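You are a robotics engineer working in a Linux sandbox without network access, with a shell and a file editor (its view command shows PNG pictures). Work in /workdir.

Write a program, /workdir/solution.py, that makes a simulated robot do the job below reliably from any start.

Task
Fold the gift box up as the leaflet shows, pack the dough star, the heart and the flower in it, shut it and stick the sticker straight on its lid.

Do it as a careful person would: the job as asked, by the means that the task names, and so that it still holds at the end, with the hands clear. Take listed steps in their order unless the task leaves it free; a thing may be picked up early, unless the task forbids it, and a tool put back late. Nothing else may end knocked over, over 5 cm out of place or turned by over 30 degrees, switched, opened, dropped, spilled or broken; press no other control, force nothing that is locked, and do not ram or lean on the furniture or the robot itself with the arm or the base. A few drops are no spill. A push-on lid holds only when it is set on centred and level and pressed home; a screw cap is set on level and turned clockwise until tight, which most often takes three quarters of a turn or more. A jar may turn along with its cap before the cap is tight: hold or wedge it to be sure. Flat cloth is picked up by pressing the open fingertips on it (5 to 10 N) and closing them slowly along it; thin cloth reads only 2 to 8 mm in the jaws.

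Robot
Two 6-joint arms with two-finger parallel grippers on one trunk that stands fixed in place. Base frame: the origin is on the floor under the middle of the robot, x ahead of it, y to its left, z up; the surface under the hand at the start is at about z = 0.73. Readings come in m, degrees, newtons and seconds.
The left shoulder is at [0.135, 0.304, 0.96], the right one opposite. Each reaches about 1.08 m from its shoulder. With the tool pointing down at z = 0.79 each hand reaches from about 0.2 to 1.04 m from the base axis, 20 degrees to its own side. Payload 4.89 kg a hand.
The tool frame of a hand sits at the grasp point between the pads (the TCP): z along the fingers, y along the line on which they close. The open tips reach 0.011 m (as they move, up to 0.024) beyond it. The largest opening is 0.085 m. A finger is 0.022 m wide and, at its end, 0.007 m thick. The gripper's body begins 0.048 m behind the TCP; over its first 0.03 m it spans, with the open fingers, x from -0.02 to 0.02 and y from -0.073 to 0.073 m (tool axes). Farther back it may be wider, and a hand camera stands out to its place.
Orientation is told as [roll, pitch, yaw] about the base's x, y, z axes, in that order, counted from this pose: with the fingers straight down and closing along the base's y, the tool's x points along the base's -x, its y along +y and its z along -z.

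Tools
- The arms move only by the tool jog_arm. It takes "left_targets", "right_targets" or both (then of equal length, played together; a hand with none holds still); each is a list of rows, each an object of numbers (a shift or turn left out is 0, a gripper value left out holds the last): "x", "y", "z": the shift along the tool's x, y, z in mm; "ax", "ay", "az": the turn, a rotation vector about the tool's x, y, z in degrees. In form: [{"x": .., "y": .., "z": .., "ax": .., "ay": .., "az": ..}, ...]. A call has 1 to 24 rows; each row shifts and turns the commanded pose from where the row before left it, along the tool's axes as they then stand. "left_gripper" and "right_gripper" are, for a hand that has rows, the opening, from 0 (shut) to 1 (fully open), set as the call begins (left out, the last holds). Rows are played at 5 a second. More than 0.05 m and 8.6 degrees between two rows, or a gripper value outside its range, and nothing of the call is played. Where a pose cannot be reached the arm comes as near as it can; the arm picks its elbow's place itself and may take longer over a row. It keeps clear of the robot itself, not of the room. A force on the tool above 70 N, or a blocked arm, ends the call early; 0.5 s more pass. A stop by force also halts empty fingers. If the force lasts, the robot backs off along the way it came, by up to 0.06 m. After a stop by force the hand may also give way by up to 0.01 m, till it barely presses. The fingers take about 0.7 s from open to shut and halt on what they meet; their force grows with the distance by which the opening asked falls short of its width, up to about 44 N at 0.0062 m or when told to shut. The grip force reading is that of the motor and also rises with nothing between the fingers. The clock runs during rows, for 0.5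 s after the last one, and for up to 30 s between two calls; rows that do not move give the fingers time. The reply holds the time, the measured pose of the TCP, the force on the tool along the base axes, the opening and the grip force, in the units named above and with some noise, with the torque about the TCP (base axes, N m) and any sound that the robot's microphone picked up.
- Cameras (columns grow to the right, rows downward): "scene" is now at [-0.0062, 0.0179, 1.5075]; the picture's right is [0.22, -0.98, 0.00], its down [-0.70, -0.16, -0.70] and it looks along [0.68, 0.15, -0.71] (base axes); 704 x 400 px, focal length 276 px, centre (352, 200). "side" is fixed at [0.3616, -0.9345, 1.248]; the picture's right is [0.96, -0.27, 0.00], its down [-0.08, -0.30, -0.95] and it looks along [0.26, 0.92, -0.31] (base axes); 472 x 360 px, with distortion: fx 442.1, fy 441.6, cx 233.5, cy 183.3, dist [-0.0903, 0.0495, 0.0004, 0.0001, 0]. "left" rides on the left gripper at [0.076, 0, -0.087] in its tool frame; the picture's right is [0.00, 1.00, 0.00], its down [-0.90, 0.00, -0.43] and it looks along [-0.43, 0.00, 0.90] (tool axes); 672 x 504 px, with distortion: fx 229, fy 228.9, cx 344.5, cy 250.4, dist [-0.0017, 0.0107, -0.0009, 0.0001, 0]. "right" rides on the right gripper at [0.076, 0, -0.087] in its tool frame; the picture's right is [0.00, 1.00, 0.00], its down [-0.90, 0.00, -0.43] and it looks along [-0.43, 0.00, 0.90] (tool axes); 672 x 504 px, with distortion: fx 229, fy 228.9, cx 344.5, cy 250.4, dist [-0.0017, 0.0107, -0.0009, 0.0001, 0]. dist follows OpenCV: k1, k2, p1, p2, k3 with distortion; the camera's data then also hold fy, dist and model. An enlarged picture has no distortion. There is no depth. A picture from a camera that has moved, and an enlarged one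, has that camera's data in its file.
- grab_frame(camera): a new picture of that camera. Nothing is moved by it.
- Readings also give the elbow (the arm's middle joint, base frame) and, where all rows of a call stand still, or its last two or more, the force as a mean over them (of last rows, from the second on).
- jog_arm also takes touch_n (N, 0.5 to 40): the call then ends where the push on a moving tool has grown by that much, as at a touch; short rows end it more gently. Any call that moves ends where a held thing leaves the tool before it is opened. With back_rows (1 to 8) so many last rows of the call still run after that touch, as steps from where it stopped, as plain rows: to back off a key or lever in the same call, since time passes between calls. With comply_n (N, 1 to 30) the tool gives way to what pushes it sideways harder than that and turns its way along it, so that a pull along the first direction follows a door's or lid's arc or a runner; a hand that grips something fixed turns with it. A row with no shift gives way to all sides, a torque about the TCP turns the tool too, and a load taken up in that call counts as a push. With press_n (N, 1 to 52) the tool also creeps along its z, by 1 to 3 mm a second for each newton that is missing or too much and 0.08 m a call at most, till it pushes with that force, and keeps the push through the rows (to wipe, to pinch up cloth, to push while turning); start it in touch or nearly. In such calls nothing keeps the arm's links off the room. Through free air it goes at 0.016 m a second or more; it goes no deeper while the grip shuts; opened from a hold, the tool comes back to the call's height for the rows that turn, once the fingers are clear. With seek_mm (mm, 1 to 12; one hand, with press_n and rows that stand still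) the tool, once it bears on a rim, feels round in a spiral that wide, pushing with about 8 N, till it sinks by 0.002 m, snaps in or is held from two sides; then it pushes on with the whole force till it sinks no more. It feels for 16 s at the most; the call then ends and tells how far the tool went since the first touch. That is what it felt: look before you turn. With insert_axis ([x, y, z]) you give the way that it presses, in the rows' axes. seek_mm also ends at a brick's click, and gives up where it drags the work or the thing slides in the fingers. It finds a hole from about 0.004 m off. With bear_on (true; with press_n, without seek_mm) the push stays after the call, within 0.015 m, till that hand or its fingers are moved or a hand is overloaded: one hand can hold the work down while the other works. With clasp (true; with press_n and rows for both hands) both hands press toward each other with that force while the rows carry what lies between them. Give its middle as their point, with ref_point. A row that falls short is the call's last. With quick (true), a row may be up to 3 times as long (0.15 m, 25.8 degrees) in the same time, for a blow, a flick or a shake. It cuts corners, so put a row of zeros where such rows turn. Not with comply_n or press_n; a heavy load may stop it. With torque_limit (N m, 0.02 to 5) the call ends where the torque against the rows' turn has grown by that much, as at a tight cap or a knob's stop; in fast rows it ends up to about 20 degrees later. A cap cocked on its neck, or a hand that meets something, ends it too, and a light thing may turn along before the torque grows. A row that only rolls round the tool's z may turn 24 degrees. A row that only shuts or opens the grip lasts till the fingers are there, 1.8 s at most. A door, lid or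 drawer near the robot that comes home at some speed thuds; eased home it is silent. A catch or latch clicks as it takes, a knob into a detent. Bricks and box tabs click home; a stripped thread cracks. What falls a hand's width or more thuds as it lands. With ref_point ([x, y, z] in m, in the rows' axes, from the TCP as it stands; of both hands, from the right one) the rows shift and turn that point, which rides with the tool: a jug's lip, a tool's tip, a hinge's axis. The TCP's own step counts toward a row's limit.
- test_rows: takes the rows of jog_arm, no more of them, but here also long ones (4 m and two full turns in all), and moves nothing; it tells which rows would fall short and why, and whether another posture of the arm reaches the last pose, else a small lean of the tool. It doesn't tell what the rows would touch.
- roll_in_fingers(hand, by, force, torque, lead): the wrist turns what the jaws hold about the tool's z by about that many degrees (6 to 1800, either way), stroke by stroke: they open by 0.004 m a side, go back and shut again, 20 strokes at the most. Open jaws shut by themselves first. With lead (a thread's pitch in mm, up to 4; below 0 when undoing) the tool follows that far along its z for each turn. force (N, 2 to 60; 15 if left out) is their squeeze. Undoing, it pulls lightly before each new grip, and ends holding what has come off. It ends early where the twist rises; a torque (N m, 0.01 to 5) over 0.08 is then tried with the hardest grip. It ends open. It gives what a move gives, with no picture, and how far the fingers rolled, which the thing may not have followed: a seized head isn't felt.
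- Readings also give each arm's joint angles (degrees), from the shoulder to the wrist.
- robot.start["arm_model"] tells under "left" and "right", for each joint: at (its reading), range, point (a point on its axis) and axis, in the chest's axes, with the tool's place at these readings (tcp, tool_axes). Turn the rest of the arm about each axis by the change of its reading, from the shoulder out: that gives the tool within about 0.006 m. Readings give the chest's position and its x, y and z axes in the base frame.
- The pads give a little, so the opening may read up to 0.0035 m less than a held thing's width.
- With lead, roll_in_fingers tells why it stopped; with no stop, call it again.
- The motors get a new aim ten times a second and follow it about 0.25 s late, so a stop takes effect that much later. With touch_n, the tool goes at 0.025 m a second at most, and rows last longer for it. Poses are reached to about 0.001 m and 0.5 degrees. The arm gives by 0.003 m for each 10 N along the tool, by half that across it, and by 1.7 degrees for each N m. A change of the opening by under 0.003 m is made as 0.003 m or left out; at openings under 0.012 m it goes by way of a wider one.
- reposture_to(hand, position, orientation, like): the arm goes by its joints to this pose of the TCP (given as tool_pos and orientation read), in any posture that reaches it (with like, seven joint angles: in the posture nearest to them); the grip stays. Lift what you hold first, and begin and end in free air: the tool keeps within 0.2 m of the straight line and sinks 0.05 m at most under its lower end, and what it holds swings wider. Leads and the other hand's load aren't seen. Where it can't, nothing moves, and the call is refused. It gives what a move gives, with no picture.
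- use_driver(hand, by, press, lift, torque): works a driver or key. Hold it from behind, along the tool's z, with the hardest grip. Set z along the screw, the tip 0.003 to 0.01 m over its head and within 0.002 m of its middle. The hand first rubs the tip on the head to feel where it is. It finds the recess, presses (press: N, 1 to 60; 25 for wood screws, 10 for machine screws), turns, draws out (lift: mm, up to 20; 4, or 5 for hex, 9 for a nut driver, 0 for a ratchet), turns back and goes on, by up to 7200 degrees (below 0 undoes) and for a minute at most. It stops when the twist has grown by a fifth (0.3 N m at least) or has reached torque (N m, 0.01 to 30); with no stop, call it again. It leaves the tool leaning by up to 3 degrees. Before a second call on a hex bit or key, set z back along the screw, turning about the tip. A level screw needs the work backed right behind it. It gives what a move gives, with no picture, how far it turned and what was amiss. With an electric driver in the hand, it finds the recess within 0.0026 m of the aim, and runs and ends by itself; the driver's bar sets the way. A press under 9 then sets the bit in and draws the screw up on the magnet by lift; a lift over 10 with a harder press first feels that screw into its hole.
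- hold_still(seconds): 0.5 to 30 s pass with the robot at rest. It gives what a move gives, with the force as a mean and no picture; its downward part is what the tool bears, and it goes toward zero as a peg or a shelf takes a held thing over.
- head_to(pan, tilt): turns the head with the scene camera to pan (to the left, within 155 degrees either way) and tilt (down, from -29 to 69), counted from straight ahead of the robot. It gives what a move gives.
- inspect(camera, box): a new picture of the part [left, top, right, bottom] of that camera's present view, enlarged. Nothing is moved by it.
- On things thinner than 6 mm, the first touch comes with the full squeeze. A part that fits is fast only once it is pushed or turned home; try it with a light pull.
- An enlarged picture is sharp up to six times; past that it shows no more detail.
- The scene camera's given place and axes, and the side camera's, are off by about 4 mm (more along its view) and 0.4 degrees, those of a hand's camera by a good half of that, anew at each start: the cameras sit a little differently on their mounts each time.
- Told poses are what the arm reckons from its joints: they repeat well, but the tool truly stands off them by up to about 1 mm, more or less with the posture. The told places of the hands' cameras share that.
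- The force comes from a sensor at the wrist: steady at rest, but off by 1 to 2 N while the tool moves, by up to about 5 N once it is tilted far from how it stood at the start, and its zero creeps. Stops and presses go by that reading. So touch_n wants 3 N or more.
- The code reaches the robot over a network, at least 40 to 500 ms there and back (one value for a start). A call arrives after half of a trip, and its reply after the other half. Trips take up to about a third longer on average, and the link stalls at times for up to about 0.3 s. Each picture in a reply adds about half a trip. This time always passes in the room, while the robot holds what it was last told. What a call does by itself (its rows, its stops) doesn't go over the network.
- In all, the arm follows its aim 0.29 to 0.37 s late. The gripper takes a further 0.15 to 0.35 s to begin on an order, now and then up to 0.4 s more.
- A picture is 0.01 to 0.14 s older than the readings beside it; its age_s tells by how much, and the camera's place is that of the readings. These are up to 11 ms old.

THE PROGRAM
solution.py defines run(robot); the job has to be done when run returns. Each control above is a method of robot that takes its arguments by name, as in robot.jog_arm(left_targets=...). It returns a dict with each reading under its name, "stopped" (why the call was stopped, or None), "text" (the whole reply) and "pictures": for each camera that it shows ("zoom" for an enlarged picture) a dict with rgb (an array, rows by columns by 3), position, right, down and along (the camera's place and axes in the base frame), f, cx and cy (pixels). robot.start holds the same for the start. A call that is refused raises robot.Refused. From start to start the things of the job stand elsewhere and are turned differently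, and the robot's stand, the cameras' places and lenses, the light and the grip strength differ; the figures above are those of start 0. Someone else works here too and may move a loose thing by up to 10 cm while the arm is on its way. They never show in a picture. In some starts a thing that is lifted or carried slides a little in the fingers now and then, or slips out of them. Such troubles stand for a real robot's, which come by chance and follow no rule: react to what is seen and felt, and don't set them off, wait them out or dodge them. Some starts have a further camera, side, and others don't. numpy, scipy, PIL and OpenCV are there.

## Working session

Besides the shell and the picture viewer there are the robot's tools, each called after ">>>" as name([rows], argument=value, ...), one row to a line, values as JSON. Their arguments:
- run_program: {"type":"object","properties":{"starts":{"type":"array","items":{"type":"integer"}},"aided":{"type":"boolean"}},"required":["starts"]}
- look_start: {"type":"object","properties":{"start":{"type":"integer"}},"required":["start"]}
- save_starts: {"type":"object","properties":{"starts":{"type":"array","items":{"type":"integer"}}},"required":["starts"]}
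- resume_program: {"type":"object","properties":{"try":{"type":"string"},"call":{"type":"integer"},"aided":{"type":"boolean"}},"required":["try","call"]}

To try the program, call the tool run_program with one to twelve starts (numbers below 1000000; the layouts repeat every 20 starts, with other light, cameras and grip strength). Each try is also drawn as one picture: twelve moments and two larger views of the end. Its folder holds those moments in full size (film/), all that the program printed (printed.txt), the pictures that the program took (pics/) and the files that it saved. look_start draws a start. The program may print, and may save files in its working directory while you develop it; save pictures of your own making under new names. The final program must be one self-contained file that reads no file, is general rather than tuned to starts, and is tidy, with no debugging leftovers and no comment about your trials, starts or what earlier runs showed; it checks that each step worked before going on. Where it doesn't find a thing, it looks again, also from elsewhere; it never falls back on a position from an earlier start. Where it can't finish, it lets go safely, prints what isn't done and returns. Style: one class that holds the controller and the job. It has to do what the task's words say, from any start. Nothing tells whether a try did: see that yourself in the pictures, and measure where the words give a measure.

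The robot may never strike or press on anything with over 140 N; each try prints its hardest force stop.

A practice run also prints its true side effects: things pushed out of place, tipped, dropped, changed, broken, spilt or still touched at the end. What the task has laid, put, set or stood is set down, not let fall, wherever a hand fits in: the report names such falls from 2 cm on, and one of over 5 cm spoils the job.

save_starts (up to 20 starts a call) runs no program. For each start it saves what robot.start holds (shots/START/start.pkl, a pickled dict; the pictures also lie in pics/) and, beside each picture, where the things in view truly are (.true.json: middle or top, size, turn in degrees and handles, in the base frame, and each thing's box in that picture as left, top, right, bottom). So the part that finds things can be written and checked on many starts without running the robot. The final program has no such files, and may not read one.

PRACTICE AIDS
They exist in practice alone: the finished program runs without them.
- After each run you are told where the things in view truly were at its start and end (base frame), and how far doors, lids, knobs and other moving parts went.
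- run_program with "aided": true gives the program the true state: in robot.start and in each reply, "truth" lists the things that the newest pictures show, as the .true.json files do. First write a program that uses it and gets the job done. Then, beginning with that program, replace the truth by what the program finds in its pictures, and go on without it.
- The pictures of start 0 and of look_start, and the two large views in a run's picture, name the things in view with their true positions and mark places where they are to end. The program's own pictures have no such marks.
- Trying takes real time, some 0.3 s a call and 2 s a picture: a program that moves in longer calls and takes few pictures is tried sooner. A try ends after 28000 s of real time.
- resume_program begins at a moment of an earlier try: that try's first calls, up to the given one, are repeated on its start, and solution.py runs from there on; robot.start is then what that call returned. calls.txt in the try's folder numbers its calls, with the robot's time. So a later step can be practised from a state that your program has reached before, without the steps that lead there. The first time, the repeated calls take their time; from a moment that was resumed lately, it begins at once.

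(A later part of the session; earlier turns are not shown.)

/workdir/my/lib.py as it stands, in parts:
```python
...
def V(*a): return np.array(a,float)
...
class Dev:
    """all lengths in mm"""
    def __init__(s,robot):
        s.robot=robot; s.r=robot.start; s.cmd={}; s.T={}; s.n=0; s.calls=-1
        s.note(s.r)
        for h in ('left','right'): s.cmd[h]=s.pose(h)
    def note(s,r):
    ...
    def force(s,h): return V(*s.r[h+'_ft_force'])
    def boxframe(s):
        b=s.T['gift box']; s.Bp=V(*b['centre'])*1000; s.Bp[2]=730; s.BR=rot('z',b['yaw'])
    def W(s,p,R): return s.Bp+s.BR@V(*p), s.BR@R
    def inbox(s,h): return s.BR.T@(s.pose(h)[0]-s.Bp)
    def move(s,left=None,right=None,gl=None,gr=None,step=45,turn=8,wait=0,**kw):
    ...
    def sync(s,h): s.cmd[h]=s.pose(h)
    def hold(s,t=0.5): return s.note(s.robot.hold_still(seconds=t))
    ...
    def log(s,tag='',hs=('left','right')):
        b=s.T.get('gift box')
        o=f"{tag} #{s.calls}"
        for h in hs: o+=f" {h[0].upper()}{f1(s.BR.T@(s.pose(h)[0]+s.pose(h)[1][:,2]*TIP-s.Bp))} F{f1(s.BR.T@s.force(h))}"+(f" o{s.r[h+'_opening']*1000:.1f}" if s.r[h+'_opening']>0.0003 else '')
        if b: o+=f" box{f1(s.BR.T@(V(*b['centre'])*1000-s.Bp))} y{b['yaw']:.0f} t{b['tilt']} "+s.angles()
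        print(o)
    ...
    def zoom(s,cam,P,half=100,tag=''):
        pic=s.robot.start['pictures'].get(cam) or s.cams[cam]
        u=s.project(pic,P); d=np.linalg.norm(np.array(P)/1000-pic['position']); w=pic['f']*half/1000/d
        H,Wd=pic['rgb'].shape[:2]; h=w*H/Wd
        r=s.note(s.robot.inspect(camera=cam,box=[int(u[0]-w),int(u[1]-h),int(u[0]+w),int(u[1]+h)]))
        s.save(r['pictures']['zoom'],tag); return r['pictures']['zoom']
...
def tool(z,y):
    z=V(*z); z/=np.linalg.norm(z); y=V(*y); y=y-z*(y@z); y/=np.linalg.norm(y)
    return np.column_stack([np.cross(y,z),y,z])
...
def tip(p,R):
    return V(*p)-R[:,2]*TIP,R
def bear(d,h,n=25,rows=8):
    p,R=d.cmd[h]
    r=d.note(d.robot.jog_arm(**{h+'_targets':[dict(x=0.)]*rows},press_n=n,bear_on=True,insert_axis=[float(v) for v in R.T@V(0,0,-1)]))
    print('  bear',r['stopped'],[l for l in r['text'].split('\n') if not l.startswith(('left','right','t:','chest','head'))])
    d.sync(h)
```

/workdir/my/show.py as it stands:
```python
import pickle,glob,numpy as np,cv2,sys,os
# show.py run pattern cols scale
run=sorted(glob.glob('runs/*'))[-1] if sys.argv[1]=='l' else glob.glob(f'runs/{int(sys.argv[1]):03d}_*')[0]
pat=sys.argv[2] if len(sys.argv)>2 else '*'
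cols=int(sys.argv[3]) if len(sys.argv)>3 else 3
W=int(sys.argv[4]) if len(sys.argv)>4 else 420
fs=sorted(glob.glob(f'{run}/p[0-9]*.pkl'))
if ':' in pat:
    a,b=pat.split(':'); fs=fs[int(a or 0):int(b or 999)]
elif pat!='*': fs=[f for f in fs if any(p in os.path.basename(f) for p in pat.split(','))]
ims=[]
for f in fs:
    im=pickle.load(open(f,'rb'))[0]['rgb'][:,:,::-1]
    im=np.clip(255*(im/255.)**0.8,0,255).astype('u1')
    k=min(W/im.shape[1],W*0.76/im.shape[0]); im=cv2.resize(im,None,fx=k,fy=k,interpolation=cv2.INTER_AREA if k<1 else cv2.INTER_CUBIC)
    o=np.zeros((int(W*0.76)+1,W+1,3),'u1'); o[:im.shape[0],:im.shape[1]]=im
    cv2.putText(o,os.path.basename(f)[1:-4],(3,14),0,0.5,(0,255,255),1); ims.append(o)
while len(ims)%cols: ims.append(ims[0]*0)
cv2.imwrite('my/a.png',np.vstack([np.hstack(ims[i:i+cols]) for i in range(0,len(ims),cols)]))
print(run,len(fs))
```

```bash
cd /workdir; my/l
```

```text
  bear None []
hold #3 L(0.1,4.9,7.7) F(-1.7,-6.9,29.5) R(24.7,-128.4,13.0) F(1.0,-0.2,0.3) box(0.0,0.0,1.0) y-80 t0 
up #4 L(0.1,4.9,7.7) F(-1.8,-6.8,29.4) R(24.8,-126.6,0.9) F(-0.0,-0.2,0.6) box(0.0,0.0,1.0) y-80 t0 
press #5 L(-0.2,7.1,7.5) F(-2.2,-1.5,30.0) R(25.1,-120.2,0.0) F(0.6,-9.0,2.0) box(0.3,2.0,1.0) y-80 t0 low=1
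lift #6 L(-0.2,8.6,7.6) F(-1.2,2.5,29.1) R(24.4,-98.5,31.2) F(0.5,-0.3,0.1) box(-0.3,4.1,1.0) y-80 t0 low=1
z #7 L(-0.2,8.6,7.6) F(-1.2,2.5,29.1) R(24.4,-98.5,31.2) F(0.5,-0.3,0.1) box(-0.3,4.1,1.0) y-80 t0 low=1
a70 #8 L(-0.2,8.6,7.6) F(-1.3,2.6,28.6) R(26.0,-88.0,41.3) F(0.3,0.2,-0.1) box(-0.3,4.1,1.0) y-80 t0 low=1
rel #9 L(-0.1,8.6,7.6) F(-1.5,2.6,28.7) R(25.9,-115.9,24.6) F(0.6,0.6,0.3) box(-0.3,4.1,1.0) y-80 t0 low=1
a90 #10 L(-0.1,8.6,7.6) F(-1.2,2.5,29.1) R(25.9,-69.1,44.5) F(0.7,-0.1,-0.7) box(-0.3,4.1,1.0) y-80 t0 low=1
rel #11 L(-0.1,8.6,7.6) F(-1.1,2.4,28.9) R(25.2,-110.9,28.9) F(0.8,0.3,0.2) box(-0.3,4.1,1.0) y-80 t0 low=1
a110 #12 L(-0.1,8.6,7.6) F(-0.9,2.3,28.9) R(25.0,-54.5,42.1) F(0.3,-0.6,-0.2) box(0.7,3.9,1.0) y-80 t0 low=1
rel #13 L(-0.0,8.5,7.6) F(-1.0,2.3,28.6) R(25.2,-96.2,37.0) F(0.2,0.9,0.1) box(0.7,3.9,1.0) y-80 t0 low=1
a130 #14 L(-0.0,8.5,7.6) F(-1.0,2.5,28.9) R(25.8,-41.1,35.4) F(0.3,-0.1,0.1) box(0.7,3.9,1.0) y-80 t0 low=1
rel #15 L(-0.0,8.5,7.6) F(-0.9,2.5,29.0) R(25.6,-78.8,43.5) F(0.5,0.9,-0.2) box(0.7,3.9,1.0) y-80 t0 low=1
rel #17 L(-0.0,8.4,7.6) F(-0.6,2.0,29.0) R(25.6,-139.7,59.7) F(0.8,0.4,0.3) box(0.7,3.9,1.0) y-80 t0 low=1
10s #18 L(0.1,8.4,7.6) F(-0.2,2.1,29.0) R(25.6,-139.7,59.7) F(0.8,0.4,0.5) box(0.7,3.9,1.0) y-80 t0 low=1
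40s #19 L(0.2,8.3,7.6) F(-0.6,1.9,29.3) R(25.6,-139.7,59.7) F(0.9,0.3,0.6) box(0.7,3.9,1.0) y-80 t0 low=1
rel #20 L(0.2,8.3,7.6) F(-0.6,1.9,29.3) R(25.6,-139.7,59.7) F(0.9,0.3,0.6) box(0.7,3.9,1.0) y-80 t0 low=1
```

```bash
cd /workdir; python3 - <<'E'
s=open('/workdir/my/lib.py').read()
s=s.replace("pic=s.robot.start['pictures'].get(cam) or s.cams[cam]","pic=s.cams.get(cam) or s.cams.setdefault(cam,s.robot.start.get('pictures',{}).get(cam) or s.note(s.robot.grab_frame(camera=cam))['pictures'][cam])")
s=s.replace("s.T={}; s.n=0;","s.T={}; s.cams={}; s.n=0;")
s=s.replace("def boxframe(s):\n        b=s.T['gift box'];","def boxframe(s,b=None):\n        b=b or s.T['gift box'];")
open('/workdir/my/lib.py','w').write(s)
E
cat > my/e2.py <<'E'
def run(robot):
    d=Dev(robot); d.boxframe(dict(centre=[0.649,0.024,0.731],yaw=-80))
    RR=tool([0,0,-1],[-1,0,0])
    X=25
    P=lambda x,y,z:d.W(*tip([x,y,z],RR))
    d.cmd['right']=P(X,-126,0.3)
    d.log('s')
    for y in (-122,-119,-116):
        d.move(right=P(X,y,0.3),wait=2); d.log(f'y{y}')
    for a in (2,4,6,8,10,13,16,20,25,30):
        c,s=np.cos(np.radians(a)),np.sin(np.radians(a))
        d.move(right=P(X,-116+55*(1-c),0.3+55*s),wait=1); d.log(f'a{a}')
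        if a in (4,10): d.zoom('side',d.W([X,-110,5],RR)[0],60,'lift')
E
cat my/lib.py my/e2.py > solution.py
```

```text
(no output)
```

>>> resume_program(try="010_start3", call=4, aided=true)

```text
start 3: the program ran to its end; ended at 27 s after 16 calls; force stops 0; side effects: home box is still touched; picture: runs/011_start3/film.png
truly, at the start (base frame, m): gift box middle [0.649, 0.024, 0.731], turned -80.0 degrees; dough star middle [0.665, 0.351, 0.739], turned -47.0 degrees; gift box inside top [0.653, 0.024, 0.733], turned -80.0 degrees; heart middle [0.76, 0.276, 0.739], turned -90.0 degrees; flower middle [0.918, 0.359, 0.739], turned -170.0 degrees; sticker middle [0.847, -0.273, 0.805], turned -109.0 degrees; gift box right front ear middle [0.585, -0.098, 0.731], turned to -0.0 degrees (shut 90.0, open 0.0); gift box front wall middle [0.566, 0.01, 0.731], turned to 0.0 degrees (shut 90.0, open 0.0); gift box right outer wall middle [0.668, -0.091, 0.731], turned to -0.0 degrees (shut 90.0, open 0.0); gift box right wall top middle [0.673, -0.121, 0.731], turned to 0.0 degrees (shut 90.0, open 0.0); gift box right inner wall middle [0.678, -0.151, 0.731], turned to 0.0 degrees (shut 90.0, open 0.0); leg piece middle [0.629, 0.499, 0.735], turned 25.0 degrees; gift box right back ear middle [0.748, -0.071, 0.731], turned to 0.0 degrees (shut 90.0, open 0.0); dough bead middle [0.71, 0.485, 0.748], turned 90.0 degrees; gift box left front ear middle [0.549, 0.118, 0.731], turned to -0.0 degrees (shut 90.0, open 0.0); gift box back wall middle [0.732, 0.038, 0.731], turned to -0.0 degrees (shut 90.0, open 0.0)
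truly, at the end (base frame, m): gift box middle [0.653, 0.024, 0.731], turned -80.0 degrees; dough star middle [0.665, 0.351, 0.739], turned -47.0 degrees; gift box inside top [0.657, 0.025, 0.733], turned -80.0 degrees; heart middle [0.76, 0.276, 0.739], turned -90.0 degrees; flower middle [0.918, 0.359, 0.739], turned -170.0 degrees; sticker middle [0.847, -0.273, 0.805], turned -109.0 degrees; gift box front wall middle [0.57, 0.01, 0.731], turned to 0.0 degrees (shut 90.0, open 0.0); gift box back wall middle [0.735, 0.039, 0.732], turned to 0.0 degrees (shut 90.0, open 0.0); gift box right front ear middle [0.59, -0.098, 0.732], turned to 0.1 degrees (shut 90.0, open 0.0); gift box left outer wall middle [0.632, 0.139, 0.732], turned to 0.9 degrees (shut 90.0, open 0.0); gift box left back ear middle [0.715, 0.147, 0.732], turned to 0.0 degrees (shut 90.0, open 0.0); gift box right outer wall middle [0.673, -0.09, 0.732], turned to 0.0 degrees (shut 90.0, open 0.0); gift box left front ear middle [0.552, 0.118, 0.732], turned to 0.0 degrees (shut 90.0, open 0.0); gift box left wall top middle [0.627, 0.169, 0.732], turned to -0.0 degrees (shut 90.0, open 0.0); gift box right back ear middle [0.753, -0.069, 0.732], turned to 0.1 degrees (shut 90.0, open 0.0); gift box lid middle [0.817, 0.053, 0.732], turned to -0.0 degrees (shut 90.0, open 0.0)
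truly, parts that move: gift box right front ear turns from 90 (shut) to 0 (open) degrees: -0 at the start, -0 to 0.1 on the way, 0.1 at the end; gift box front wall turns from 90 (shut) to 0 (open) degrees: 0 at the start, 0 to 10.8 on the way, 0 at the end; gift box right outer wall turns from 90 (shut) to 0 (open) degrees: -0 at the start, -0 to -0 on the way, 0 at the end; gift box right wall top turns from 90 (shut) to 0 (open) degrees: 0 at the start, 0 to 0 on the way, 0 at the end; gift box right inner wall turns from 90 (shut) to 0 (open) degrees: 0 at the start, 0 to 0 on the way, 0 at the end; gift box right back ear turns from 90 (shut) to 0 (open) degrees: 0 at the start, 0 to 0.1 on the way, 0.1 at the end; gift box left front ear turns from 90 (shut) to 0 (open) degrees: -0 at the start, -0 to -0 on the way, 0 at the end; gift box back wall turns from 90 (shut) to 0 (open) degrees: -0 at the start, -0 to -0 on the way, 0 at the end
```

```bash
cd /workdir; my/l; python3 my/show.py l '*' 2 470
```

```text
s #0 L(0.1,5.0,7.6) F(-1.8,-6.8,29.4) R(24.6,-126.6,1.0) F(-0.0,-0.2,0.6) box(0.0,0.0,1.0) y-80 t0 
y-122 #1 L(0.2,5.3,7.6) F(-1.3,-5.7,29.2) R(24.9,-122.7,0.9) F(2.1,-4.5,0.2) box(0.0,0.0,1.0) y-80 t0 
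y-119 #2 L(-0.2,6.9,7.4) F(-2.9,-1.7,30.3) R(24.9,-121.0,0.9) F(0.3,-7.4,3.1) box(0.3,2.0,1.0) y-80 t0 low=1
y-116 #3 L(-0.2,7.6,7.7) F(-2.7,1.1,29.4) R(25.2,-119.3,0.9) F(3.0,-13.6,4.5) box(0.5,3.0,1.0) y-80 t0 low=1
a2 #4 L(-0.1,7.7,7.7) F(-2.4,1.2,29.7) R(25.2,-119.3,1.0) F(3.1,-11.3,-0.1) box(0.5,3.0,1.0) y-80 t0 low=1
a4 #5 L(-0.2,7.7,7.7) F(-2.5,1.6,29.8) R(25.0,-119.3,3.1) F(2.7,-10.8,-0.7) box(0.5,3.0,1.0) y-80 t0 fw=2 low=1
a6 #8 L(-0.2,7.8,7.7) F(-2.2,1.6,29.6) R(25.1,-119.0,5.3) F(2.7,-9.9,-1.4) box(0.5,3.0,1.0) y-80 t0 fw=5 low=1
a8 #9 L(-0.2,7.9,7.7) F(-2.4,1.9,29.3) R(25.2,-118.9,6.7) F(2.4,-10.0,-1.1) box(0.5,3.0,1.0) y-80 t0 fw=6 low=1
a10 #10 L(-0.2,8.0,7.7) F(-2.3,1.7,29.4) R(25.1,-118.7,8.8) F(2.1,-9.5,-1.5) box(0.5,3.0,1.0) y-80 t0 fw=8 low=1
a13 #12 L(-0.2,8.2,7.8) F(-2.1,2.7,29.4) R(25.1,-117.9,11.0) F(2.5,-11.6,-1.5) box(0.5,3.0,1.0) y-80 t0 fw=11 low=1
a16 #13 L(-0.1,8.5,7.6) F(-2.1,2.3,29.6) R(24.9,-113.0,15.8) F(0.6,-0.5,-0.4) box(0.7,3.9,1.0) y-80 t0 low=1
a20 #14 L(-0.1,8.5,7.6) F(-1.9,2.4,29.9) R(24.7,-112.2,19.4) F(0.7,0.2,-0.2) box(0.7,3.9,1.0) y-80 t0 low=1
a25 #15 L(-0.1,8.5,7.6) F(-2.1,2.5,29.7) R(25.0,-110.4,24.1) F(0.2,0.1,-0.8) box(0.7,3.9,1.0) y-80 t0 low=1
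a30 #16 L(-0.1,8.5,7.6) F(-2.1,2.1,29.7) R(25.0,-107.5,28.5) F(-0.0,-0.1,-0.7) box(0.7,3.9,1.0) y-80 t0 low=1
runs/011_start3 2
```

```bash
cd /workdir; cat > my/e2.py <<'E'
def run(robot):
    d=Dev(robot); d.boxframe(dict(centre=[0.649,0.024,0.731],yaw=-80))
    RR=tool([0,0,-1],[-1,0,0])
    X=25
    P=lambda x,y,z:d.W(*tip([x,y,z],RR))
    d.cmd['right']=P(X,-126,0.3)
    bear(d,'left',48,3)
    d.log('s')
    d.move(right=P(X,-124,-0.3),wait=1); d.log('dn')
    d.move(right=P(X,-111,-0.3),step=3,wait=2); d.log(f'y')
    y0=d.inbox('right')[1]+11+55
    for a in (5,10,14,18,22,26,30,35,40):
        c,s=np.cos(np.radians(a)),np.sin(np.radians(a))
        d.move(right=P(X,-111+55*(1-c),-0.3+52*s),wait=1); d.log(f'a{a}')
    d.move(right=P(X,-135,38),wait=1); d.log('rel')
    d.move(right=P(X,-135,2),wait=1); d.log('rel')
    y0=-52.5
    def at(a):
        c,s=np.cos(np.radians(a)),np.sin(np.radians(a))
        if a<=90: return P(X,y0-(55*c+1.5*s)-11+max(0,min(5,(60-a)/4)),max(1,55*s-11))
        return P(X,y0-(43*c+1.5*s)-11,1.5+43*s-1.5*c)
    a0=15
    for a1 in (45,70,90,110,130):
        d.move(right=[at(a) for a in np.arange(a0,a1+1,5)],wait=3); d.log(f'a{a1}')
        p,R=d.cmd['right']
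        d.move(right=(p+d.BR@V(0,-40,0),R),step=5,wait=1); d.log(f'rel')
        a0=a1-45
    d.move(right=P(X,-140,60)); d.hold(2); d.log('rel')
    d.hold(10); d.log('10s')
    d.hold(30); d.log('40s')
    d.zoom('side',d.W([X,-80,30],RR)[0],120,'rel'); d.log('rel')
E
cat my/lib.py my/e2.py > solution.py
```

```text
(no output)
```

>>> resume_program(try="010_start3", call=4, aided=true)

```text
start 3: the program ran to its end; ended at 108 s after 30 calls; force stops 1, the hardest at 70 N; side effects: home box is still touched; picture: runs/012_start3/film.png
truly, at the start (base frame, m): gift box middle [0.649, 0.024, 0.731], turned -80.0 degrees; dough star middle [0.665, 0.351, 0.739], turned -47.0 degrees; gift box inside top [0.653, 0.024, 0.733], turned -80.0 degrees; heart middle [0.76, 0.276, 0.739], turned -90.0 degrees; flower middle [0.918, 0.359, 0.739], turned -170.0 degrees; sticker middle [0.847, -0.273, 0.805], turned -109.0 degrees; gift box right front ear middle [0.585, -0.098, 0.731], turned to -0.0 degrees (shut 90.0, open 0.0); gift box front wall middle [0.566, 0.01, 0.731], turned to 0.0 degrees (shut 90.0, open 0.0); gift box right outer wall middle [0.668, -0.091, 0.731], turned to -0.0 degrees (shut 90.0, open 0.0); gift box right wall top middle [0.673, -0.121, 0.731], turned to 0.0 degrees (shut 90.0, open 0.0); gift box right inner wall middle [0.678, -0.151, 0.731], turned to 0.0 degrees (shut 90.0, open 0.0); leg piece middle [0.629, 0.499, 0.735], turned 25.0 degrees; gift box right back ear middle [0.748, -0.071, 0.731], turned to 0.0 degrees (shut 90.0, open 0.0); dough bead middle [0.71, 0.485, 0.748], turned 90.0 degrees; gift box left front ear middle [0.549, 0.118, 0.731], turned to -0.0 degrees (shut 90.0, open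 0.0); gift box back wall middle [0.732, 0.038, 0.731], turned to -0.0 degrees (shut 90.0, open 0.0)
truly, at the end (base frame, m): gift box middle [0.658, 0.025, 0.731], turned -79.0 degrees; dough star middle [0.665, 0.351, 0.739], turned -47.0 degrees; gift box inside top [0.662, 0.026, 0.733], turned -79.0 degrees; heart middle [0.76, 0.276, 0.739], turned -90.0 degrees; flower middle [0.918, 0.359, 0.739], turned -170.0 degrees; sticker middle [0.847, -0.273, 0.805], turned -109.0 degrees; gift box back wall middle [0.74, 0.041, 0.732], turned to 0.0 degrees (shut 90.0, open 0.0); gift box front wall middle [0.576, 0.009, 0.732], turned to 0.3 degrees (shut 90.0, open 0.0); gift box left outer wall middle [0.636, 0.139, 0.732], turned to 0.4 degrees (shut 90.0, open 0.0); gift box left back ear middle [0.718, 0.149, 0.732], turned to 0.0 degrees (shut 90.0, open 0.0); gift box right outer wall middle [0.68, -0.088, 0.732], turned to 0.2 degrees (shut 90.0, open 0.0); gift box left front ear middle [0.556, 0.117, 0.732], turned to 0.4 degrees (shut 90.0, open 0.0); gift box left wall top middle [0.63, 0.17, 0.732], turned to -0.1 degrees (shut 90.0, open 0.0); gift box right front ear middle [0.598, -0.098, 0.732], turned to 0.3 degrees (shut 90.0, open 0.0); gift box right back ear middle [0.76, -0.067, 0.732], turned to 0.3 degrees (shut 90.0, open 0.0); gift box right wall top middle [0.686, -0.119, 0.732], turned to -0.0 degrees (shut 90.0, open 0.0)
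truly, parts that move: gift box right front ear turns from 90 (shut) to 0 (open) degrees: -0 at the start, -0 to 0.4 on the way, 0.3 at the end; gift box front wall turns from 90 (shut) to 0 (open) degrees: 0 at the start, 0 to 0.4 on the way, 0.3 at the end; gift box right outer wall turns from 90 (shut) to 0 (open) degrees: -0 at the start, -0 to 0.3 on the way, 0.2 at the end; gift box right wall top turns from 90 (shut) to 0 (open) degrees: 0 at the start, 0 to 0 on the way, -0 at the end; gift box right inner wall turns from 90 (shut) to 0 (open) degrees: 0 at the start, 0 to 0 on the way, 0 at the end; gift box right back ear turns from 90 (shut) to 0 (open) degrees: 0 at the start, 0 to 0.4 on the way, 0.3 at the end; gift box left front ear turns from 90 (shut) to 0 (open) degrees: -0 at the start, -0 to 0.4 on the way, 0.4 at the end; gift box back wall turns from 90 (shut) to 0 (open) degrees: -0 at the start, -0 to 0.1 on the way, 0 at the end
```

```bash
cd /workdir; my/l; python3 my/show.py l '*' 2 470
```

```text
  bear None []
s #1 L(0.1,5.1,7.5) F(-3.2,-11.8,47.7) R(24.6,-126.9,1.3) F(0.2,0.1,0.4) box(0.0,0.0,1.0) y-80 t0 
dn #2 L(0.2,5.2,7.5) F(-3.1,-11.6,47.9) R(24.7,-123.4,0.4) F(0.6,0.2,0.4) box(0.0,0.0,1.0) y-80 t0 
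  STOP row 6 (left hand): the force on the tool passed its limit a
y #3 L(-1.0,9.4,8.4) F(-0.2,1.6,5.1) R(25.1,-117.8,0.2) F(-1.0,-0.4,3.6) box(0.1,6.1,1.0) y-80 t0 low=1
a5 #4 L(-0.9,9.6,8.3) F(0.3,2.9,4.5) R(25.2,-112.7,2.3) F(-0.0,-2.9,-0.4) box(-0.4,9.2,1.0) y-79 t0 
a10 #5 L(-1.0,9.4,8.2) F(0.1,2.5,4.6) R(25.1,-112.0,8.4) F(0.3,0.6,-0.9) box(-0.4,9.2,1.0) y-79 t0 
a14 #6 L(-0.9,9.3,8.2) F(0.6,2.0,5.0) R(25.1,-110.8,11.8) F(0.6,-0.0,-0.1) box(-0.4,9.2,1.0) y-79 t0 
a18 #7 L(-0.9,9.3,8.2) F(0.5,2.4,4.9) R(25.4,-109.9,15.8) F(0.3,0.2,-0.6) box(-0.4,9.2,1.0) y-79 t0 
a22 #8 L(-0.9,9.3,8.2) F(0.2,2.2,4.8) R(25.4,-109.1,18.7) F(0.8,0.2,-0.8) box(-0.4,9.2,1.0) y-79 t0 
a26 #9 L(-0.9,9.3,8.2) F(0.1,2.0,4.8) R(24.8,-107.0,21.9) F(0.3,0.4,-0.3) box(-0.4,9.2,1.0) y-79 t0 
a30 #10 L(-0.9,9.3,8.2) F(0.5,1.8,5.0) R(25.1,-104.7,25.1) F(0.7,-0.0,-0.2) box(-0.4,9.2,1.0) y-79 t0 
a35 #11 L(-0.9,9.2,8.2) F(0.3,1.8,4.8) R(25.1,-103.1,29.3) F(0.4,-0.1,-0.3) box(-0.4,9.2,1.0) y-79 t0 
a40 #12 L(-0.9,9.2,8.2) F(0.3,2.0,4.9) R(25.2,-100.0,33.0) F(0.6,-0.3,-0.5) box(-0.4,9.2,1.0) y-79 t0 
rel #13 L(-0.9,9.0,8.2) F(-0.4,1.9,5.2) R(25.4,-136.9,37.7) F(0.3,0.7,-0.2) box(-0.4,9.2,1.0) y-79 t0 
rel #14 L(-0.9,9.0,8.2) F(0.0,1.4,4.9) R(25.4,-137.0,1.9) F(0.4,0.4,0.3) box(-0.4,9.2,1.0) y-79 t0 
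a45 #15 L(-0.9,9.0,8.2) F(-0.1,1.3,5.1) R(25.6,-100.6,27.7) F(0.4,0.1,-0.4) box(-0.4,9.2,1.0) y-79 t0 
rel #16 L(-0.9,9.0,8.2) F(0.3,1.4,5.5) R(25.6,-141.4,27.4) F(0.2,0.6,-0.2) box(-0.4,9.2,1.0) y-79 t0 
a70 #17 L(-0.9,8.8,8.2) F(0.3,0.7,5.2) R(25.1,-85.3,39.8) F(0.2,-0.1,-0.2) box(0.6,9.0,1.0) y-79 t0 
rel #18 L(-0.9,8.8,8.2) F(0.3,0.8,5.2) R(25.4,-125.0,39.7) F(0.3,0.7,-0.2) box(0.6,9.0,1.0) y-79 t0 
a90 #19 L(-0.8,8.8,8.2) F(0.4,0.9,5.2) R(24.6,-66.4,43.4) F(0.3,-0.2,0.2) box(0.6,9.0,1.0) y-79 t0 
rel #20 L(-0.8,8.8,8.2) F(0.3,0.9,5.1) R(24.9,-106.1,43.2) F(0.3,0.7,-0.1) box(0.6,9.0,1.0) y-79 t0 
a110 #21 L(-0.8,8.8,8.2) F(0.5,0.6,5.2) R(25.2,-51.5,41.0) F(0.0,0.1,-0.2) box(0.6,9.0,1.0) y-79 t0 
rel #22 L(-0.8,8.8,8.2) F(0.8,0.5,5.2) R(24.8,-91.1,41.5) F(0.4,0.6,-0.1) box(0.6,9.0,1.0) y-79 t0 
a130 #23 L(-0.8,8.8,8.2) F(0.5,0.6,5.2) R(24.9,-38.9,34.1) F(0.6,-0.2,0.0) box(0.6,9.0,1.0) y-79 t0 
rel #24 L(-0.8,8.9,8.2) F(0.6,0.9,5.2) R(25.1,-77.7,34.5) F(0.5,0.9,0.4) box(0.6,9.0,1.0) y-79 t0 
rel #26 L(-0.8,8.9,8.2) F(0.2,1.0,5.5) R(25.4,-141.5,58.8) F(0.1,1.4,0.0) box(0.6,9.0,1.0) y-79 t0 
10s #27 L(-0.8,8.9,8.2) F(0.4,1.0,5.3) R(25.4,-141.5,58.8) F(0.1,1.2,0.1) box(0.6,9.0,1.0) y-79 t0 
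40s #28 L(-0.8,8.9,8.2) F(0.4,1.0,5.2) R(25.4,-141.5,58.8) F(0.3,1.2,-0.1) box(0.6,9.0,1.0) y-79 t0 
rel #30 L(-0.8,8.9,8.2) F(0.4,1.0,5.2) R(25.4,-141.5,58.8) F(0.3,1.2,-0.1) box(0.6,9.0,1.0) y-79 t0 
runs/012_start3 1
```

```bash
cd /workdir; cat > my/e2.py <<'E'
def run(robot):
    d=Dev(robot); d.boxframe(dict(centre=[0.649,0.024,0.731],yaw=-80))
    RR=tool([0,0,-1],[-1,0,0])
    X=25
    P=lambda x,y,z:d.W(*tip([x,y,z],RR))
    d.cmd['right']=P(X,-126,0.3)
    for k in range(2):
        d.move(right=[P(X,-125,-0.3),P(X,-118+k,-0.3)],step=3,wait=1); d.log(f'y')
        d.move(right=P(X,-118+k,6+2*k),step=2,wait=1); d.log(f'up')
        d.move(right=P(X,-126,6+2*k),step=1,wait=1); d.log(f'rel')
    d.move(right=[P(X,-125,-0.3),P(X,-117,-0.3)],step=3,wait=1); d.log(f'y')
    for a in (5,10,14,18,22,26,30,35,40):
        c,s=np.cos(np.radians(a)),np.sin(np.radians(a))
        d.move(right=P(X,-117+55*(1-c)-1.5*s,-0.3+52*s),wait=1); d.log(f'a{a}',['right'])
    d.move(right=P(X,-135,38),step=2,wait=1); d.log('rel',['right'])
    if d.T['gift box front wall']['now']<5: return
    d.move(right=P(X,-135,2),wait=1)
    y0=-53.5
    def at(a):
        c,s=np.cos(np.radians(a)),np.sin(np.radians(a))
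        if a<=90: return P(X,y0-(55*c+1.5*s)-11+max(0,min(4,(60-a)/4)),max(1,55*s-11))
        return P(X,y0-(43*c+1.5*s)-11,1.5+43*s-1.5*c)
    a0=15
    for a1 in (45,70,90,110,130):
        d.move(right=[at(a) for a in np.arange(a0,a1+1,5)],wait=3); d.log(f'a{a1}',['right'])
        p,R=d.cmd['right']
        d.move(right=(p+d.BR@V(0,-40,0),R),step=5,wait=1); d.log(f'rel',['right'])
        a0=a1-45
    d.move(right=P(X,-140,60)); d.hold(2); d.log('rel',[])
    d.hold(10); d.log('10s',[])
    d.hold(30); d.log('40s',[])
E
cat my/lib.py my/e2.py > solution.py
```

```text
(no output)
```

>>> resume_program(try="010_start3", call=4, aided=true)

```text
start 3: the program ran to its end; ended at 39 s after 17 calls; force stops 0; side effects: home box is still touched; picture: runs/013_start3/film.png
truly, at the start (base frame, m): gift box middle [0.649, 0.024, 0.731], turned -80.0 degrees; dough star middle [0.665, 0.351, 0.739], turned -47.0 degrees; gift box inside top [0.653, 0.024, 0.733], turned -80.0 degrees; heart middle [0.76, 0.276, 0.739], turned -90.0 degrees; flower middle [0.918, 0.359, 0.739], turned -170.0 degrees; sticker middle [0.847, -0.273, 0.805], turned -109.0 degrees; gift box right front ear middle [0.585, -0.098, 0.731], turned to -0.0 degrees (shut 90.0, open 0.0); gift box front wall middle [0.566, 0.01, 0.731], turned to 0.0 degrees (shut 90.0, open 0.0); gift box right outer wall middle [0.668, -0.091, 0.731], turned to -0.0 degrees (shut 90.0, open 0.0); gift box right wall top middle [0.673, -0.121, 0.731], turned to 0.0 degrees (shut 90.0, open 0.0); gift box right inner wall middle [0.678, -0.151, 0.731], turned to 0.0 degrees (shut 90.0, open 0.0); leg piece middle [0.629, 0.499, 0.735], turned 25.0 degrees; gift box right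 back ear middle [0.748, -0.071, 0.731], turned to 0.0 degrees (shut 90.0, open 0.0); dough bead middle [0.71, 0.485, 0.748], turned 90.0 degrees; gift box left front ear middle [0.549, 0.118, 0.731], turned to -0.0 degrees (shut 90.0, open 0.0); gift box back wall middle [0.732, 0.038, 0.731], turned to -0.0 degrees (shut 90.0, open 0.0)
truly, at the end (base frame, m): gift box middle [0.651, 0.024, 0.731], turned -80.0 degrees; dough star middle [0.665, 0.351, 0.739], turned -47.0 degrees; gift box inside top [0.655, 0.025, 0.733], turned -80.0 degrees; heart middle [0.76, 0.276, 0.739], turned -90.0 degrees; flower middle [0.918, 0.359, 0.739], turned -170.0 degrees; sticker middle [0.847, -0.273, 0.805], turned -109.0 degrees; gift box back wall middle [0.734, 0.039, 0.731], turned to 0.0 degrees (shut 90.0, open 0.0); gift box front wall middle [0.569, 0.01, 0.731], turned to 0.0 degrees (shut 90.0, open 0.0); gift box left outer wall middle [0.631, 0.138, 0.732], turned to 0.3 degrees (shut 90.0, open 0.0); gift box right front ear middle [0.589, -0.098, 0.732], turned to 0.0 degrees (shut 90.0, open 0.0); gift box left back ear middle [0.714, 0.147, 0.732], turned to 0.0 degrees (shut 90.0, open 0.0); gift box right outer wall middle [0.672, -0.09, 0.732], turned to 0.1 degrees (shut 90.0, open 0.0); gift box left front ear middle [0.551, 0.118, 0.732], turned to 0.0 degrees (shut 90.0, open 0.0); gift box left wall top middle [0.626, 0.169, 0.732], turned to -0.0 degrees (shut 90.0, open 0.0); gift box right back ear middle [0.752, -0.069, 0.732], turned to 0.0 degrees (shut 90.0, open 0.0); gift box lid middle [0.815, 0.053, 0.732], turned to -0.0 degrees (shut 90.0, open 0.0)
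truly, parts that move: gift box right front ear turns from 90 (shut) to 0 (open) degrees: -0 at the start, -0 to -0 on the way, 0 at the end; gift box front wall turns from 90 (shut) to 0 (open) degrees: 0 at the start, 0 to 8.7 on the way, 0 at the end; gift box right outer wall turns from 90 (shut) to 0 (open) degrees: -0 at the start, -0 to 0.1 on the way, 0.1 at the end; gift box right wall top turns from 90 (shut) to 0 (open) degrees: 0 at the start, 0 to 0 on the way, 0 at the end; gift box right inner wall turns from 90 (shut) to 0 (open) degrees: 0 at the start, 0 to 0 on the way, 0 at the end; gift box right back ear turns from 90 (shut) to 0 (open) degrees: 0 at the start, 0 to 0 on the way, 0 at the end; gift box left front ear turns from 90 (shut) to 0 (open) degrees: -0 at the start, -0 to -0 on the way, 0 at the end; gift box back wall turns from 90 (shut) to 0 (open) degrees: -0 at the start, -0 to -0 on the way, 0 at the end
```

```bash
cd /workdir; my/l
```

```text
y #1 L(-0.2,6.5,7.5) F(-1.7,-1.8,28.1) R(25.0,-120.8,-0.1) F(-0.1,-6.8,1.4) box(0.3,2.0,1.0) y-80 t0 
up #2 L(-0.2,6.7,7.5) F(-1.8,-1.3,28.2) R(25.0,-120.4,5.3) F(2.2,-6.2,-1.2) box(0.3,2.0,1.0) y-80 t0 fw=6
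rel #3 L(-0.2,6.8,7.5) F(-1.5,-1.4,28.3) R(24.5,-126.1,6.5) F(-0.2,0.2,0.0) box(0.3,2.0,1.0) y-80 t0 fw=1
y #4 L(-0.1,6.8,7.5) F(-1.5,-1.3,28.1) R(25.1,-120.6,-0.1) F(2.8,-8.6,0.9) box(0.3,2.0,1.0) y-80 t0 
up #5 L(-0.1,7.0,7.5) F(-2.3,-1.0,30.4) R(25.0,-119.6,7.6) F(-0.2,-6.8,-2.7) box(0.3,2.0,1.0) y-80 t0 fw=8
rel #6 L(-0.1,7.1,7.5) F(-2.2,-0.8,30.5) R(24.8,-126.4,9.2) F(0.3,0.2,0.2) box(0.3,2.0,1.0) y-80 t0 
y #7 L(-0.1,7.1,7.5) F(-2.2,-0.7,29.9) R(24.5,-120.2,0.1) F(0.5,-7.2,0.3) box(0.3,2.0,1.0) y-80 t0 
a5 #8 R(24.6,-119.9,3.8) F(0.3,-6.8,-1.2) box(0.3,2.0,1.0) y-80 t0 fw=4
a10 #9 R(24.8,-119.4,8.4) F(0.3,-6.3,-2.4) box(0.3,2.0,1.0) y-80 t0 fw=9
a14 #10 R(25.1,-116.0,13.4) F(-0.2,0.1,-0.4) box(0.3,2.0,1.0) y-80 t0 
a18 #11 R(25.0,-115.4,16.7) F(0.3,-0.1,-0.2) box(0.3,2.0,1.0) y-80 t0 
a22 #12 R(24.2,-113.6,20.2) F(-0.0,0.4,-0.4) box(0.3,2.0,1.0) y-80 t0 
a26 #13 R(24.5,-112.2,23.7) F(0.0,0.6,-0.3) box(0.3,2.0,1.0) y-80 t0 
a30 #14 R(24.6,-110.5,26.9) F(0.1,0.2,-0.1) box(0.3,2.0,1.0) y-80 t0 
a35 #15 R(24.8,-108.0,30.4) F(0.0,-0.4,-0.5) box(0.3,2.0,1.0) y-80 t0 
a40 #16 R(25.4,-105.7,33.7) F(0.3,-0.1,-0.5) box(0.3,2.0,1.0) y-80 t0 
rel #17 R(24.5,-135.6,38.7) F(0.3,0.7,-0.3) box(0.3,2.0,1.0) y-80 t0 
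```

```bash
cd /workdir; cat > my/e2.py <<'E'
def run(robot):
    d=Dev(robot); d.boxframe()
    RL=tool([0.42,0,-0.9],[0,1,0])
    RR=tool([0,0,-1],[-1,0,0])
    X=25
    d.move(left=d.W(*tip([0,10,120],RL)),right=d.W(*tip([X,-128,100],RR)),gl=0,gr=0)
    d.move(left=d.W(*tip([0,10,11],RL)),right=d.W(*tip([X,-128,12],RR)))
    bear(d,'left',35); d.log('hold')
    P=lambda x,y,z:d.W(*tip([x,y,z],RR))
    d.move(right=P(X,-125,0),wait=1); d.log('up')
    ax=[float(v) for v in RR.T@V(0,1,0)]
    def arc(a):
        c,s=np.cos(np.radians(a)),np.sin(np.radians(a))
        return P(X,-125+55*(1-c)-1.5*s,54*s)
    d.move(right=[arc(0)]*7+[arc(a) for a in np.arange(2.5,38,2.5)],wait=1,press_n=16,insert_axis=ax); d.log('press')
    d.sync('right')
    d.move(right=P(X,-135,34),step=2,wait=1); d.log('rel',['right'])
    if d.T['gift box front wall']['now']<5: return
    d.move(right=P(X,-135,2),wait=1)
    y0=-52.5
    def at(a):
        c,s=np.cos(np.radians(a)),np.sin(np.radians(a))
        if a<=90: return P(X,y0-(55*c+1.5*s)-11+max(0,min(6,(70-a)/4)),max(1,55*s-11))
        return P(X,y0-(43*c+1.5*s)-11,1.5+43*s-1.5*c)
    a0=15
    for a1 in (50,70,90,110,130):
        d.move(right=[at(a) for a in np.arange(a0,a1+1,5)],wait=3); d.log(f'a{a1}',['right'])
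        p,R=d.cmd['right']
        d.move(right=(p+d.BR@V(0,-40,0),R),step=5,wait=1); d.log(f'rel',['right'])
        a0=a1-45
    d.move(right=P(X,-140,60)); d.hold(2); d.log('rel',[])
    d.hold(10); d.log('10s',[])
    d.hold(30); d.log('40s',[])
E
cat my/lib.py my/e2.py > solution.py
```

```text
(no output)
```

>>> run_program(starts=[3], aided=true)

```text
start 3: the program ran to its end; ended at 22 s after 7 calls; force stops 0; side effects: home box is still touched; picture: runs/014_start3/film.png
truly, at the start (base frame, m): gift box middle [0.649, 0.024, 0.731], turned -80.0 degrees; dough star middle [0.665, 0.351, 0.739], turned -47.0 degrees; gift box inside top [0.653, 0.024, 0.733], turned -80.0 degrees; heart middle [0.76, 0.276, 0.739], turned -90.0 degrees; flower middle [0.918, 0.359, 0.739], turned -170.0 degrees; sticker middle [0.847, -0.273, 0.805], turned -109.0 degrees; gift box right front ear middle [0.585, -0.098, 0.731], turned to -0.0 degrees (shut 90.0, open 0.0); gift box front wall middle [0.566, 0.01, 0.731], turned to 0.0 degrees (shut 90.0, open 0.0); gift box right outer wall middle [0.668, -0.091, 0.731], turned to -0.0 degrees (shut 90.0, open 0.0); gift box right wall top middle [0.673, -0.121, 0.731], turned to 0.0 degrees (shut 90.0, open 0.0); gift box right inner wall middle [0.678, -0.151, 0.731], turned to 0.0 degrees (shut 90.0, open 0.0); leg piece middle [0.629, 0.499, 0.735], turned 25.0 degrees; gift box right back ear middle [0.748, -0.071, 0.731], turned to 0.0 degrees (shut 90.0, open 0.0); dough bead middle [0.71, 0.485, 0.748], turned 90.0 degrees; gift box left front ear middle [0.549, 0.118, 0.731], turned to -0.0 degrees (shut 90.0, open 0.0); gift box back wall middle [0.732, 0.038, 0.731],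 turned to -0.0 degrees (shut 90.0, open 0.0)
truly, at the end (base frame, m): gift box middle [0.654, 0.024, 0.731], turned -79.0 degrees; dough star middle [0.665, 0.351, 0.739], turned -47.0 degrees; gift box inside top [0.658, 0.025, 0.733], turned -79.0 degrees; heart middle [0.76, 0.276, 0.739], turned -90.0 degrees; flower middle [0.918, 0.359, 0.739], turned -170.0 degrees; sticker middle [0.847, -0.273, 0.805], turned -109.0 degrees; gift box back wall middle [0.737, 0.04, 0.732], turned to 0.1 degrees (shut 90.0, open 0.0); gift box front wall middle [0.572, 0.009, 0.732], turned to 0.1 degrees (shut 90.0, open 0.0); gift box left outer wall middle [0.633, 0.138, 0.732], turned to 0.8 degrees (shut 90.0, open 0.0); gift box right front ear middle [0.593, -0.099, 0.732], turned to 0.0 degrees (shut 90.0, open 0.0); gift box left back ear middle [0.715, 0.147, 0.732], turned to 0.0 degrees (shut 90.0, open 0.0); gift box right outer wall middle [0.675, -0.09, 0.732], turned to 0.6 degrees (shut 90.0, open 0.0); gift box left front ear middle [0.553, 0.117, 0.732], turned to 0.0 degrees (shut 90.0, open 0.0); gift box left wall top middle [0.627, 0.169, 0.732], turned to -0.0 degrees (shut 90.0, open 0.0); gift box right back ear middle [0.755, -0.068, 0.732], turned to 0.0 degrees (shut 90.0, open 0.0); gift box lid middle [0.818, 0.055, 0.732], turned to -0.0 degrees (shut 90.0, open 0.0)
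truly, parts that move: gift box right front ear turns from 90 (shut) to 0 (open) degrees: -0 at the start, -0 to -0 on the way, 0 at the end; gift box front wall turns from 90 (shut) to 0 (open) degrees: 0 at the start, 0 to 0.1 on the way, 0.1 at the end; gift box right outer wall turns from 90 (shut) to 0 (open) degrees: -0 at the start, -0 to 0.6 on the way, 0.6 at the end; gift box right wall top turns from 90 (shut) to 0 (open) degrees: 0 at the start, 0 to 0 on the way, -0 at the end; gift box right inner wall turns from 90 (shut) to 0 (open) degrees: 0 at the start, 0 to 0 on the way, 0 at the end; gift box right back ear turns from 90 (shut) to 0 (open) degrees: 0 at the start, 0 to 0 on the way, 0 at the end; gift box left front ear turns from 90 (shut) to 0 (open) degrees: -0 at the start, -0 to -0 on the way, 0 at the end; gift box back wall turns from 90 (shut) to 0 (open) degrees: -0 at the start, -0 to 0.1 on the way, 0.1 at the end
```

```bash
cd /workdir; my/l
```

```text
  bear None []
hold #3 L(-0.1,10.2,6.6) F(-2.9,-6.0,35.4) R(24.8,-128.3,12.8) F(0.0,0.1,0.6) box(0.0,0.0,1.0) y-80 t0 
up #4 L(-0.1,10.2,6.6) F(-2.8,-5.7,33.5) R(24.9,-125.2,0.3) F(0.8,-0.6,0.7) box(0.0,0.0,1.0) y-80 t0 
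press #5 L(-0.6,13.9,6.3) F(-2.7,2.0,35.6) R(25.0,-74.9,33.1) F(0.1,0.1,0.4) box(-0.1,5.1,1.0) y-79 t0 low=1 row=1
rel #7 R(25.2,-133.9,33.9) F(0.7,0.9,0.0) box(0.9,4.9,1.0) y-79 t0 low=1 row=1
```

```bash
cd /workdir; python3 - <<'E'
s=open('my/e2.py').read()
a=s.index("    d.move(left=d.W(*tip([0,10,120]"); b=s.index("    d.move(right=P(X,-135,34)")
s=s[:a]+'''    P=lambda x,y,z:d.W(*tip([x,y,z],RR))
    d.cmd['right']=P(X,-125,0)
    d.move(right=P(X,-111,0),step=2,wait=1); d.log('push')
    def arc(a):
        c,s=np.cos(np.radians(a)),np.sin(np.radians(a))
        return P(X,-111+55*(1-c)-1.5*s,54*s)
    for a in (6,10,14,18,22,26,32,38):
        d.move(right=arc(a),step=2,wait=1); d.log(f'a{a}',['right'])
'''+s[b:]
s=s.replace("d.boxframe()","d.boxframe(dict(centre=[0.649,0.024,0.731],yaw=-80))")
open('my/e2.py','w').write(s)
E
cat my/lib.py my/e2.py > solution.py
```

```text
(no output)
```

>>> resume_program(try="014_start3", call=4, aided=true)

```text
start 3: the program ran to its end; ended at 28 s after 10 calls; force stops 0; side effects: home box is still touched; picture: runs/015_start3/film.png
truly, at the start (base frame, m): gift box middle [0.649, 0.024, 0.731], turned -80.0 degrees; dough star middle [0.665, 0.351, 0.739], turned -47.0 degrees; gift box inside top [0.653, 0.024, 0.733], turned -80.0 degrees; heart middle [0.76, 0.276, 0.739], turned -90.0 degrees; flower middle [0.918, 0.359, 0.739], turned -170.0 degrees; sticker middle [0.847, -0.273, 0.805], turned -109.0 degrees; gift box right front ear middle [0.585, -0.098, 0.731], turned to -0.0 degrees (shut 90.0, open 0.0); gift box front wall middle [0.566, 0.01, 0.731], turned to 0.0 degrees (shut 90.0, open 0.0); gift box right outer wall middle [0.668, -0.091, 0.731], turned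 to -0.0 degrees (shut 90.0, open 0.0); gift box right wall top middle [0.673, -0.121, 0.731], turned to 0.0 degrees (shut 90.0, open 0.0); gift box right inner wall middle [0.678, -0.151, 0.731], turned to 0.0 degrees (shut 90.0, open 0.0); leg piece middle [0.629, 0.499, 0.735], turned 25.0 degrees; gift box right back ear middle [0.748, -0.071, 0.731], turned to 0.0 degrees (shut 90.0, open 0.0); dough bead middle [0.71, 0.485, 0.748], turned 90.0 degrees; gift box left front ear middle [0.549, 0.118, 0.731], turned to -0.0 degrees (shut 90.0, open 0.0); gift box back wall middle [0.732, 0.038, 0.731], turned to -0.0 degrees (shut 90.0, open 0.0)
truly, at the end (base frame, m): gift box middle [0.655, 0.025, 0.731], turned -79.0 degrees; dough star middle [0.665, 0.351, 0.739], turned -47.0 degrees; gift box inside top [0.659, 0.025, 0.733], turned -79.0 degrees; heart middle [0.76, 0.276, 0.739], turned -90.0 degrees; flower middle [0.918, 0.359, 0.739], turned -170.0 degrees; sticker middle [0.847, -0.273, 0.805], turned -109.0 degrees; gift box back wall middle [0.737, 0.04, 0.732], turned to 0.1 degrees (shut 90.0, open 0.0); gift box front wall middle [0.572, 0.009, 0.733], turned to 2.3 degrees (shut 90.0, open 0.0); gift box left outer wall middle [0.633, 0.139, 0.732], turned to 0.9 degrees (shut 90.0, open 0.0); gift box right front ear middle [0.593, -0.098, 0.733], turned to 0.1 degrees (shut 90.0, open 0.0); gift box left back ear middle [0.716, 0.148, 0.732], turned to 0.0 degrees (shut 90.0, open 0.0); gift box right outer wall middle [0.676, -0.089, 0.732], turned to 0.1 degrees (shut 90.0, open 0.0); gift box left front ear middle [0.553, 0.117, 0.733], turned to 0.0 degrees (shut 90.0, open 0.0); gift box left wall top middle [0.628, 0.169, 0.732],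 turned to -0.1 degrees (shut 90.0, open 0.0); gift box right back ear middle [0.756, -0.068, 0.732], turned to 0.1 degrees (shut 90.0, open 0.0); gift box lid middle [0.818, 0.055, 0.732], turned to -0.1 degrees (shut 90.0, open 0.0)
truly, parts that move: gift box right front ear turns from 90 (shut) to 0 (open) degrees: -0 at the start, -0 to 0.1 on the way, 0.1 at the end; gift box front wall turns from 90 (shut) to 0 (open) degrees: 0 at the start, 0 to 15.3 on the way, 2.3 at the end; gift box right outer wall turns from 90 (shut) to 0 (open) degrees: -0 at the start, -0 to 0.1 on the way, 0.1 at the end; gift box right wall top turns from 90 (shut) to 0 (open) degrees: 0 at the start, 0 to 0 on the way, 0 at the end; gift box right inner wall turns from 90 (shut) to 0 (open) degrees: 0 at the start, 0 to 0 on the way, 0 at the end; gift box right back ear turns from 90 (shut) to 0 (open) degrees: 0 at the start, 0 to 0.1 on the way, 0.1 at the end; gift box left front ear turns from 90 (shut) to 0 (open) degrees: -0 at the start, -0 to -0 on the way, 0 at the end; gift box back wall turns from 90 (shut) to 0 (open) degrees: -0 at the start, -0 to 0.1 on the way, 0.1 at the end
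```

```bash
cd /workdir; my/l
```

```text
push #1 L(-1.0,13.9,6.5) F(-3.2,2.3,32.9) R(25.4,-117.1,0.1) F(2.5,-14.9,3.4) box(-0.1,5.1,1.0) y-80 t0 low=1
a6 #2 R(25.4,-116.5,4.1) F(1.8,-12.8,-0.6) box(-0.1,5.1,1.0) y-80 t0 fw=4 low=1
a10 #3 R(25.5,-116.0,8.2) F(4.6,-13.3,-1.3) box(-0.1,5.1,1.0) y-80 t0 fw=8 low=1
a14 #4 R(25.6,-115.3,11.2) F(1.8,-12.1,-2.1) box(0.1,6.1,1.0) y-80 t0 fw=12 low=1
a18 #5 R(25.6,-114.4,14.9) F(4.1,-13.0,-1.7) box(0.1,6.1,1.0) y-80 t0 fw=15 low=1
a22 #6 R(25.0,-108.5,21.0) F(0.7,-0.0,0.0) box(0.1,6.1,1.0) y-80 t0 fw=2 low=1
a26 #7 R(24.9,-106.8,24.3) F(0.2,-0.0,-0.4) box(0.1,6.1,1.0) y-80 t0 fw=2 low=1
a32 #8 R(24.3,-103.5,29.3) F(0.3,0.2,0.1) box(0.1,6.1,1.0) y-80 t0 fw=2 low=1
a38 #9 R(24.7,-100.4,34.1) F(-0.1,-0.4,-0.3) box(0.1,6.1,1.0) y-80 t0 fw=2 low=1
rel #10 R(24.9,-134.6,33.9) F(0.6,0.7,-0.1) box(0.1,6.1,1.0) y-79 t0 fw=2 low=1
```

```bash
cd /workdir; tail -3 runs/015_start3/calls.txt; python3 - <<'E'
s=open('my/e2.py').read()
s=s.replace("d.cmd['right']=P(X,-125,0)","d.move(right=P(X,-125,0),wait=1)").replace("-111,0),step=2","-109,0),step=2").replace("-111+55","-109+55").replace("y0=-52.5","y0=-50.5").replace("(6,10,14,18,22,26,32,38)","(10,18,26,38)")
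open('my/e2.py','w').write(s)
E
cat my/lib.py my/e2.py > solution.py
```

```text
12 21.3 s jog_arm
13 23.0 s jog_arm
14 27.6 s jog_arm
```

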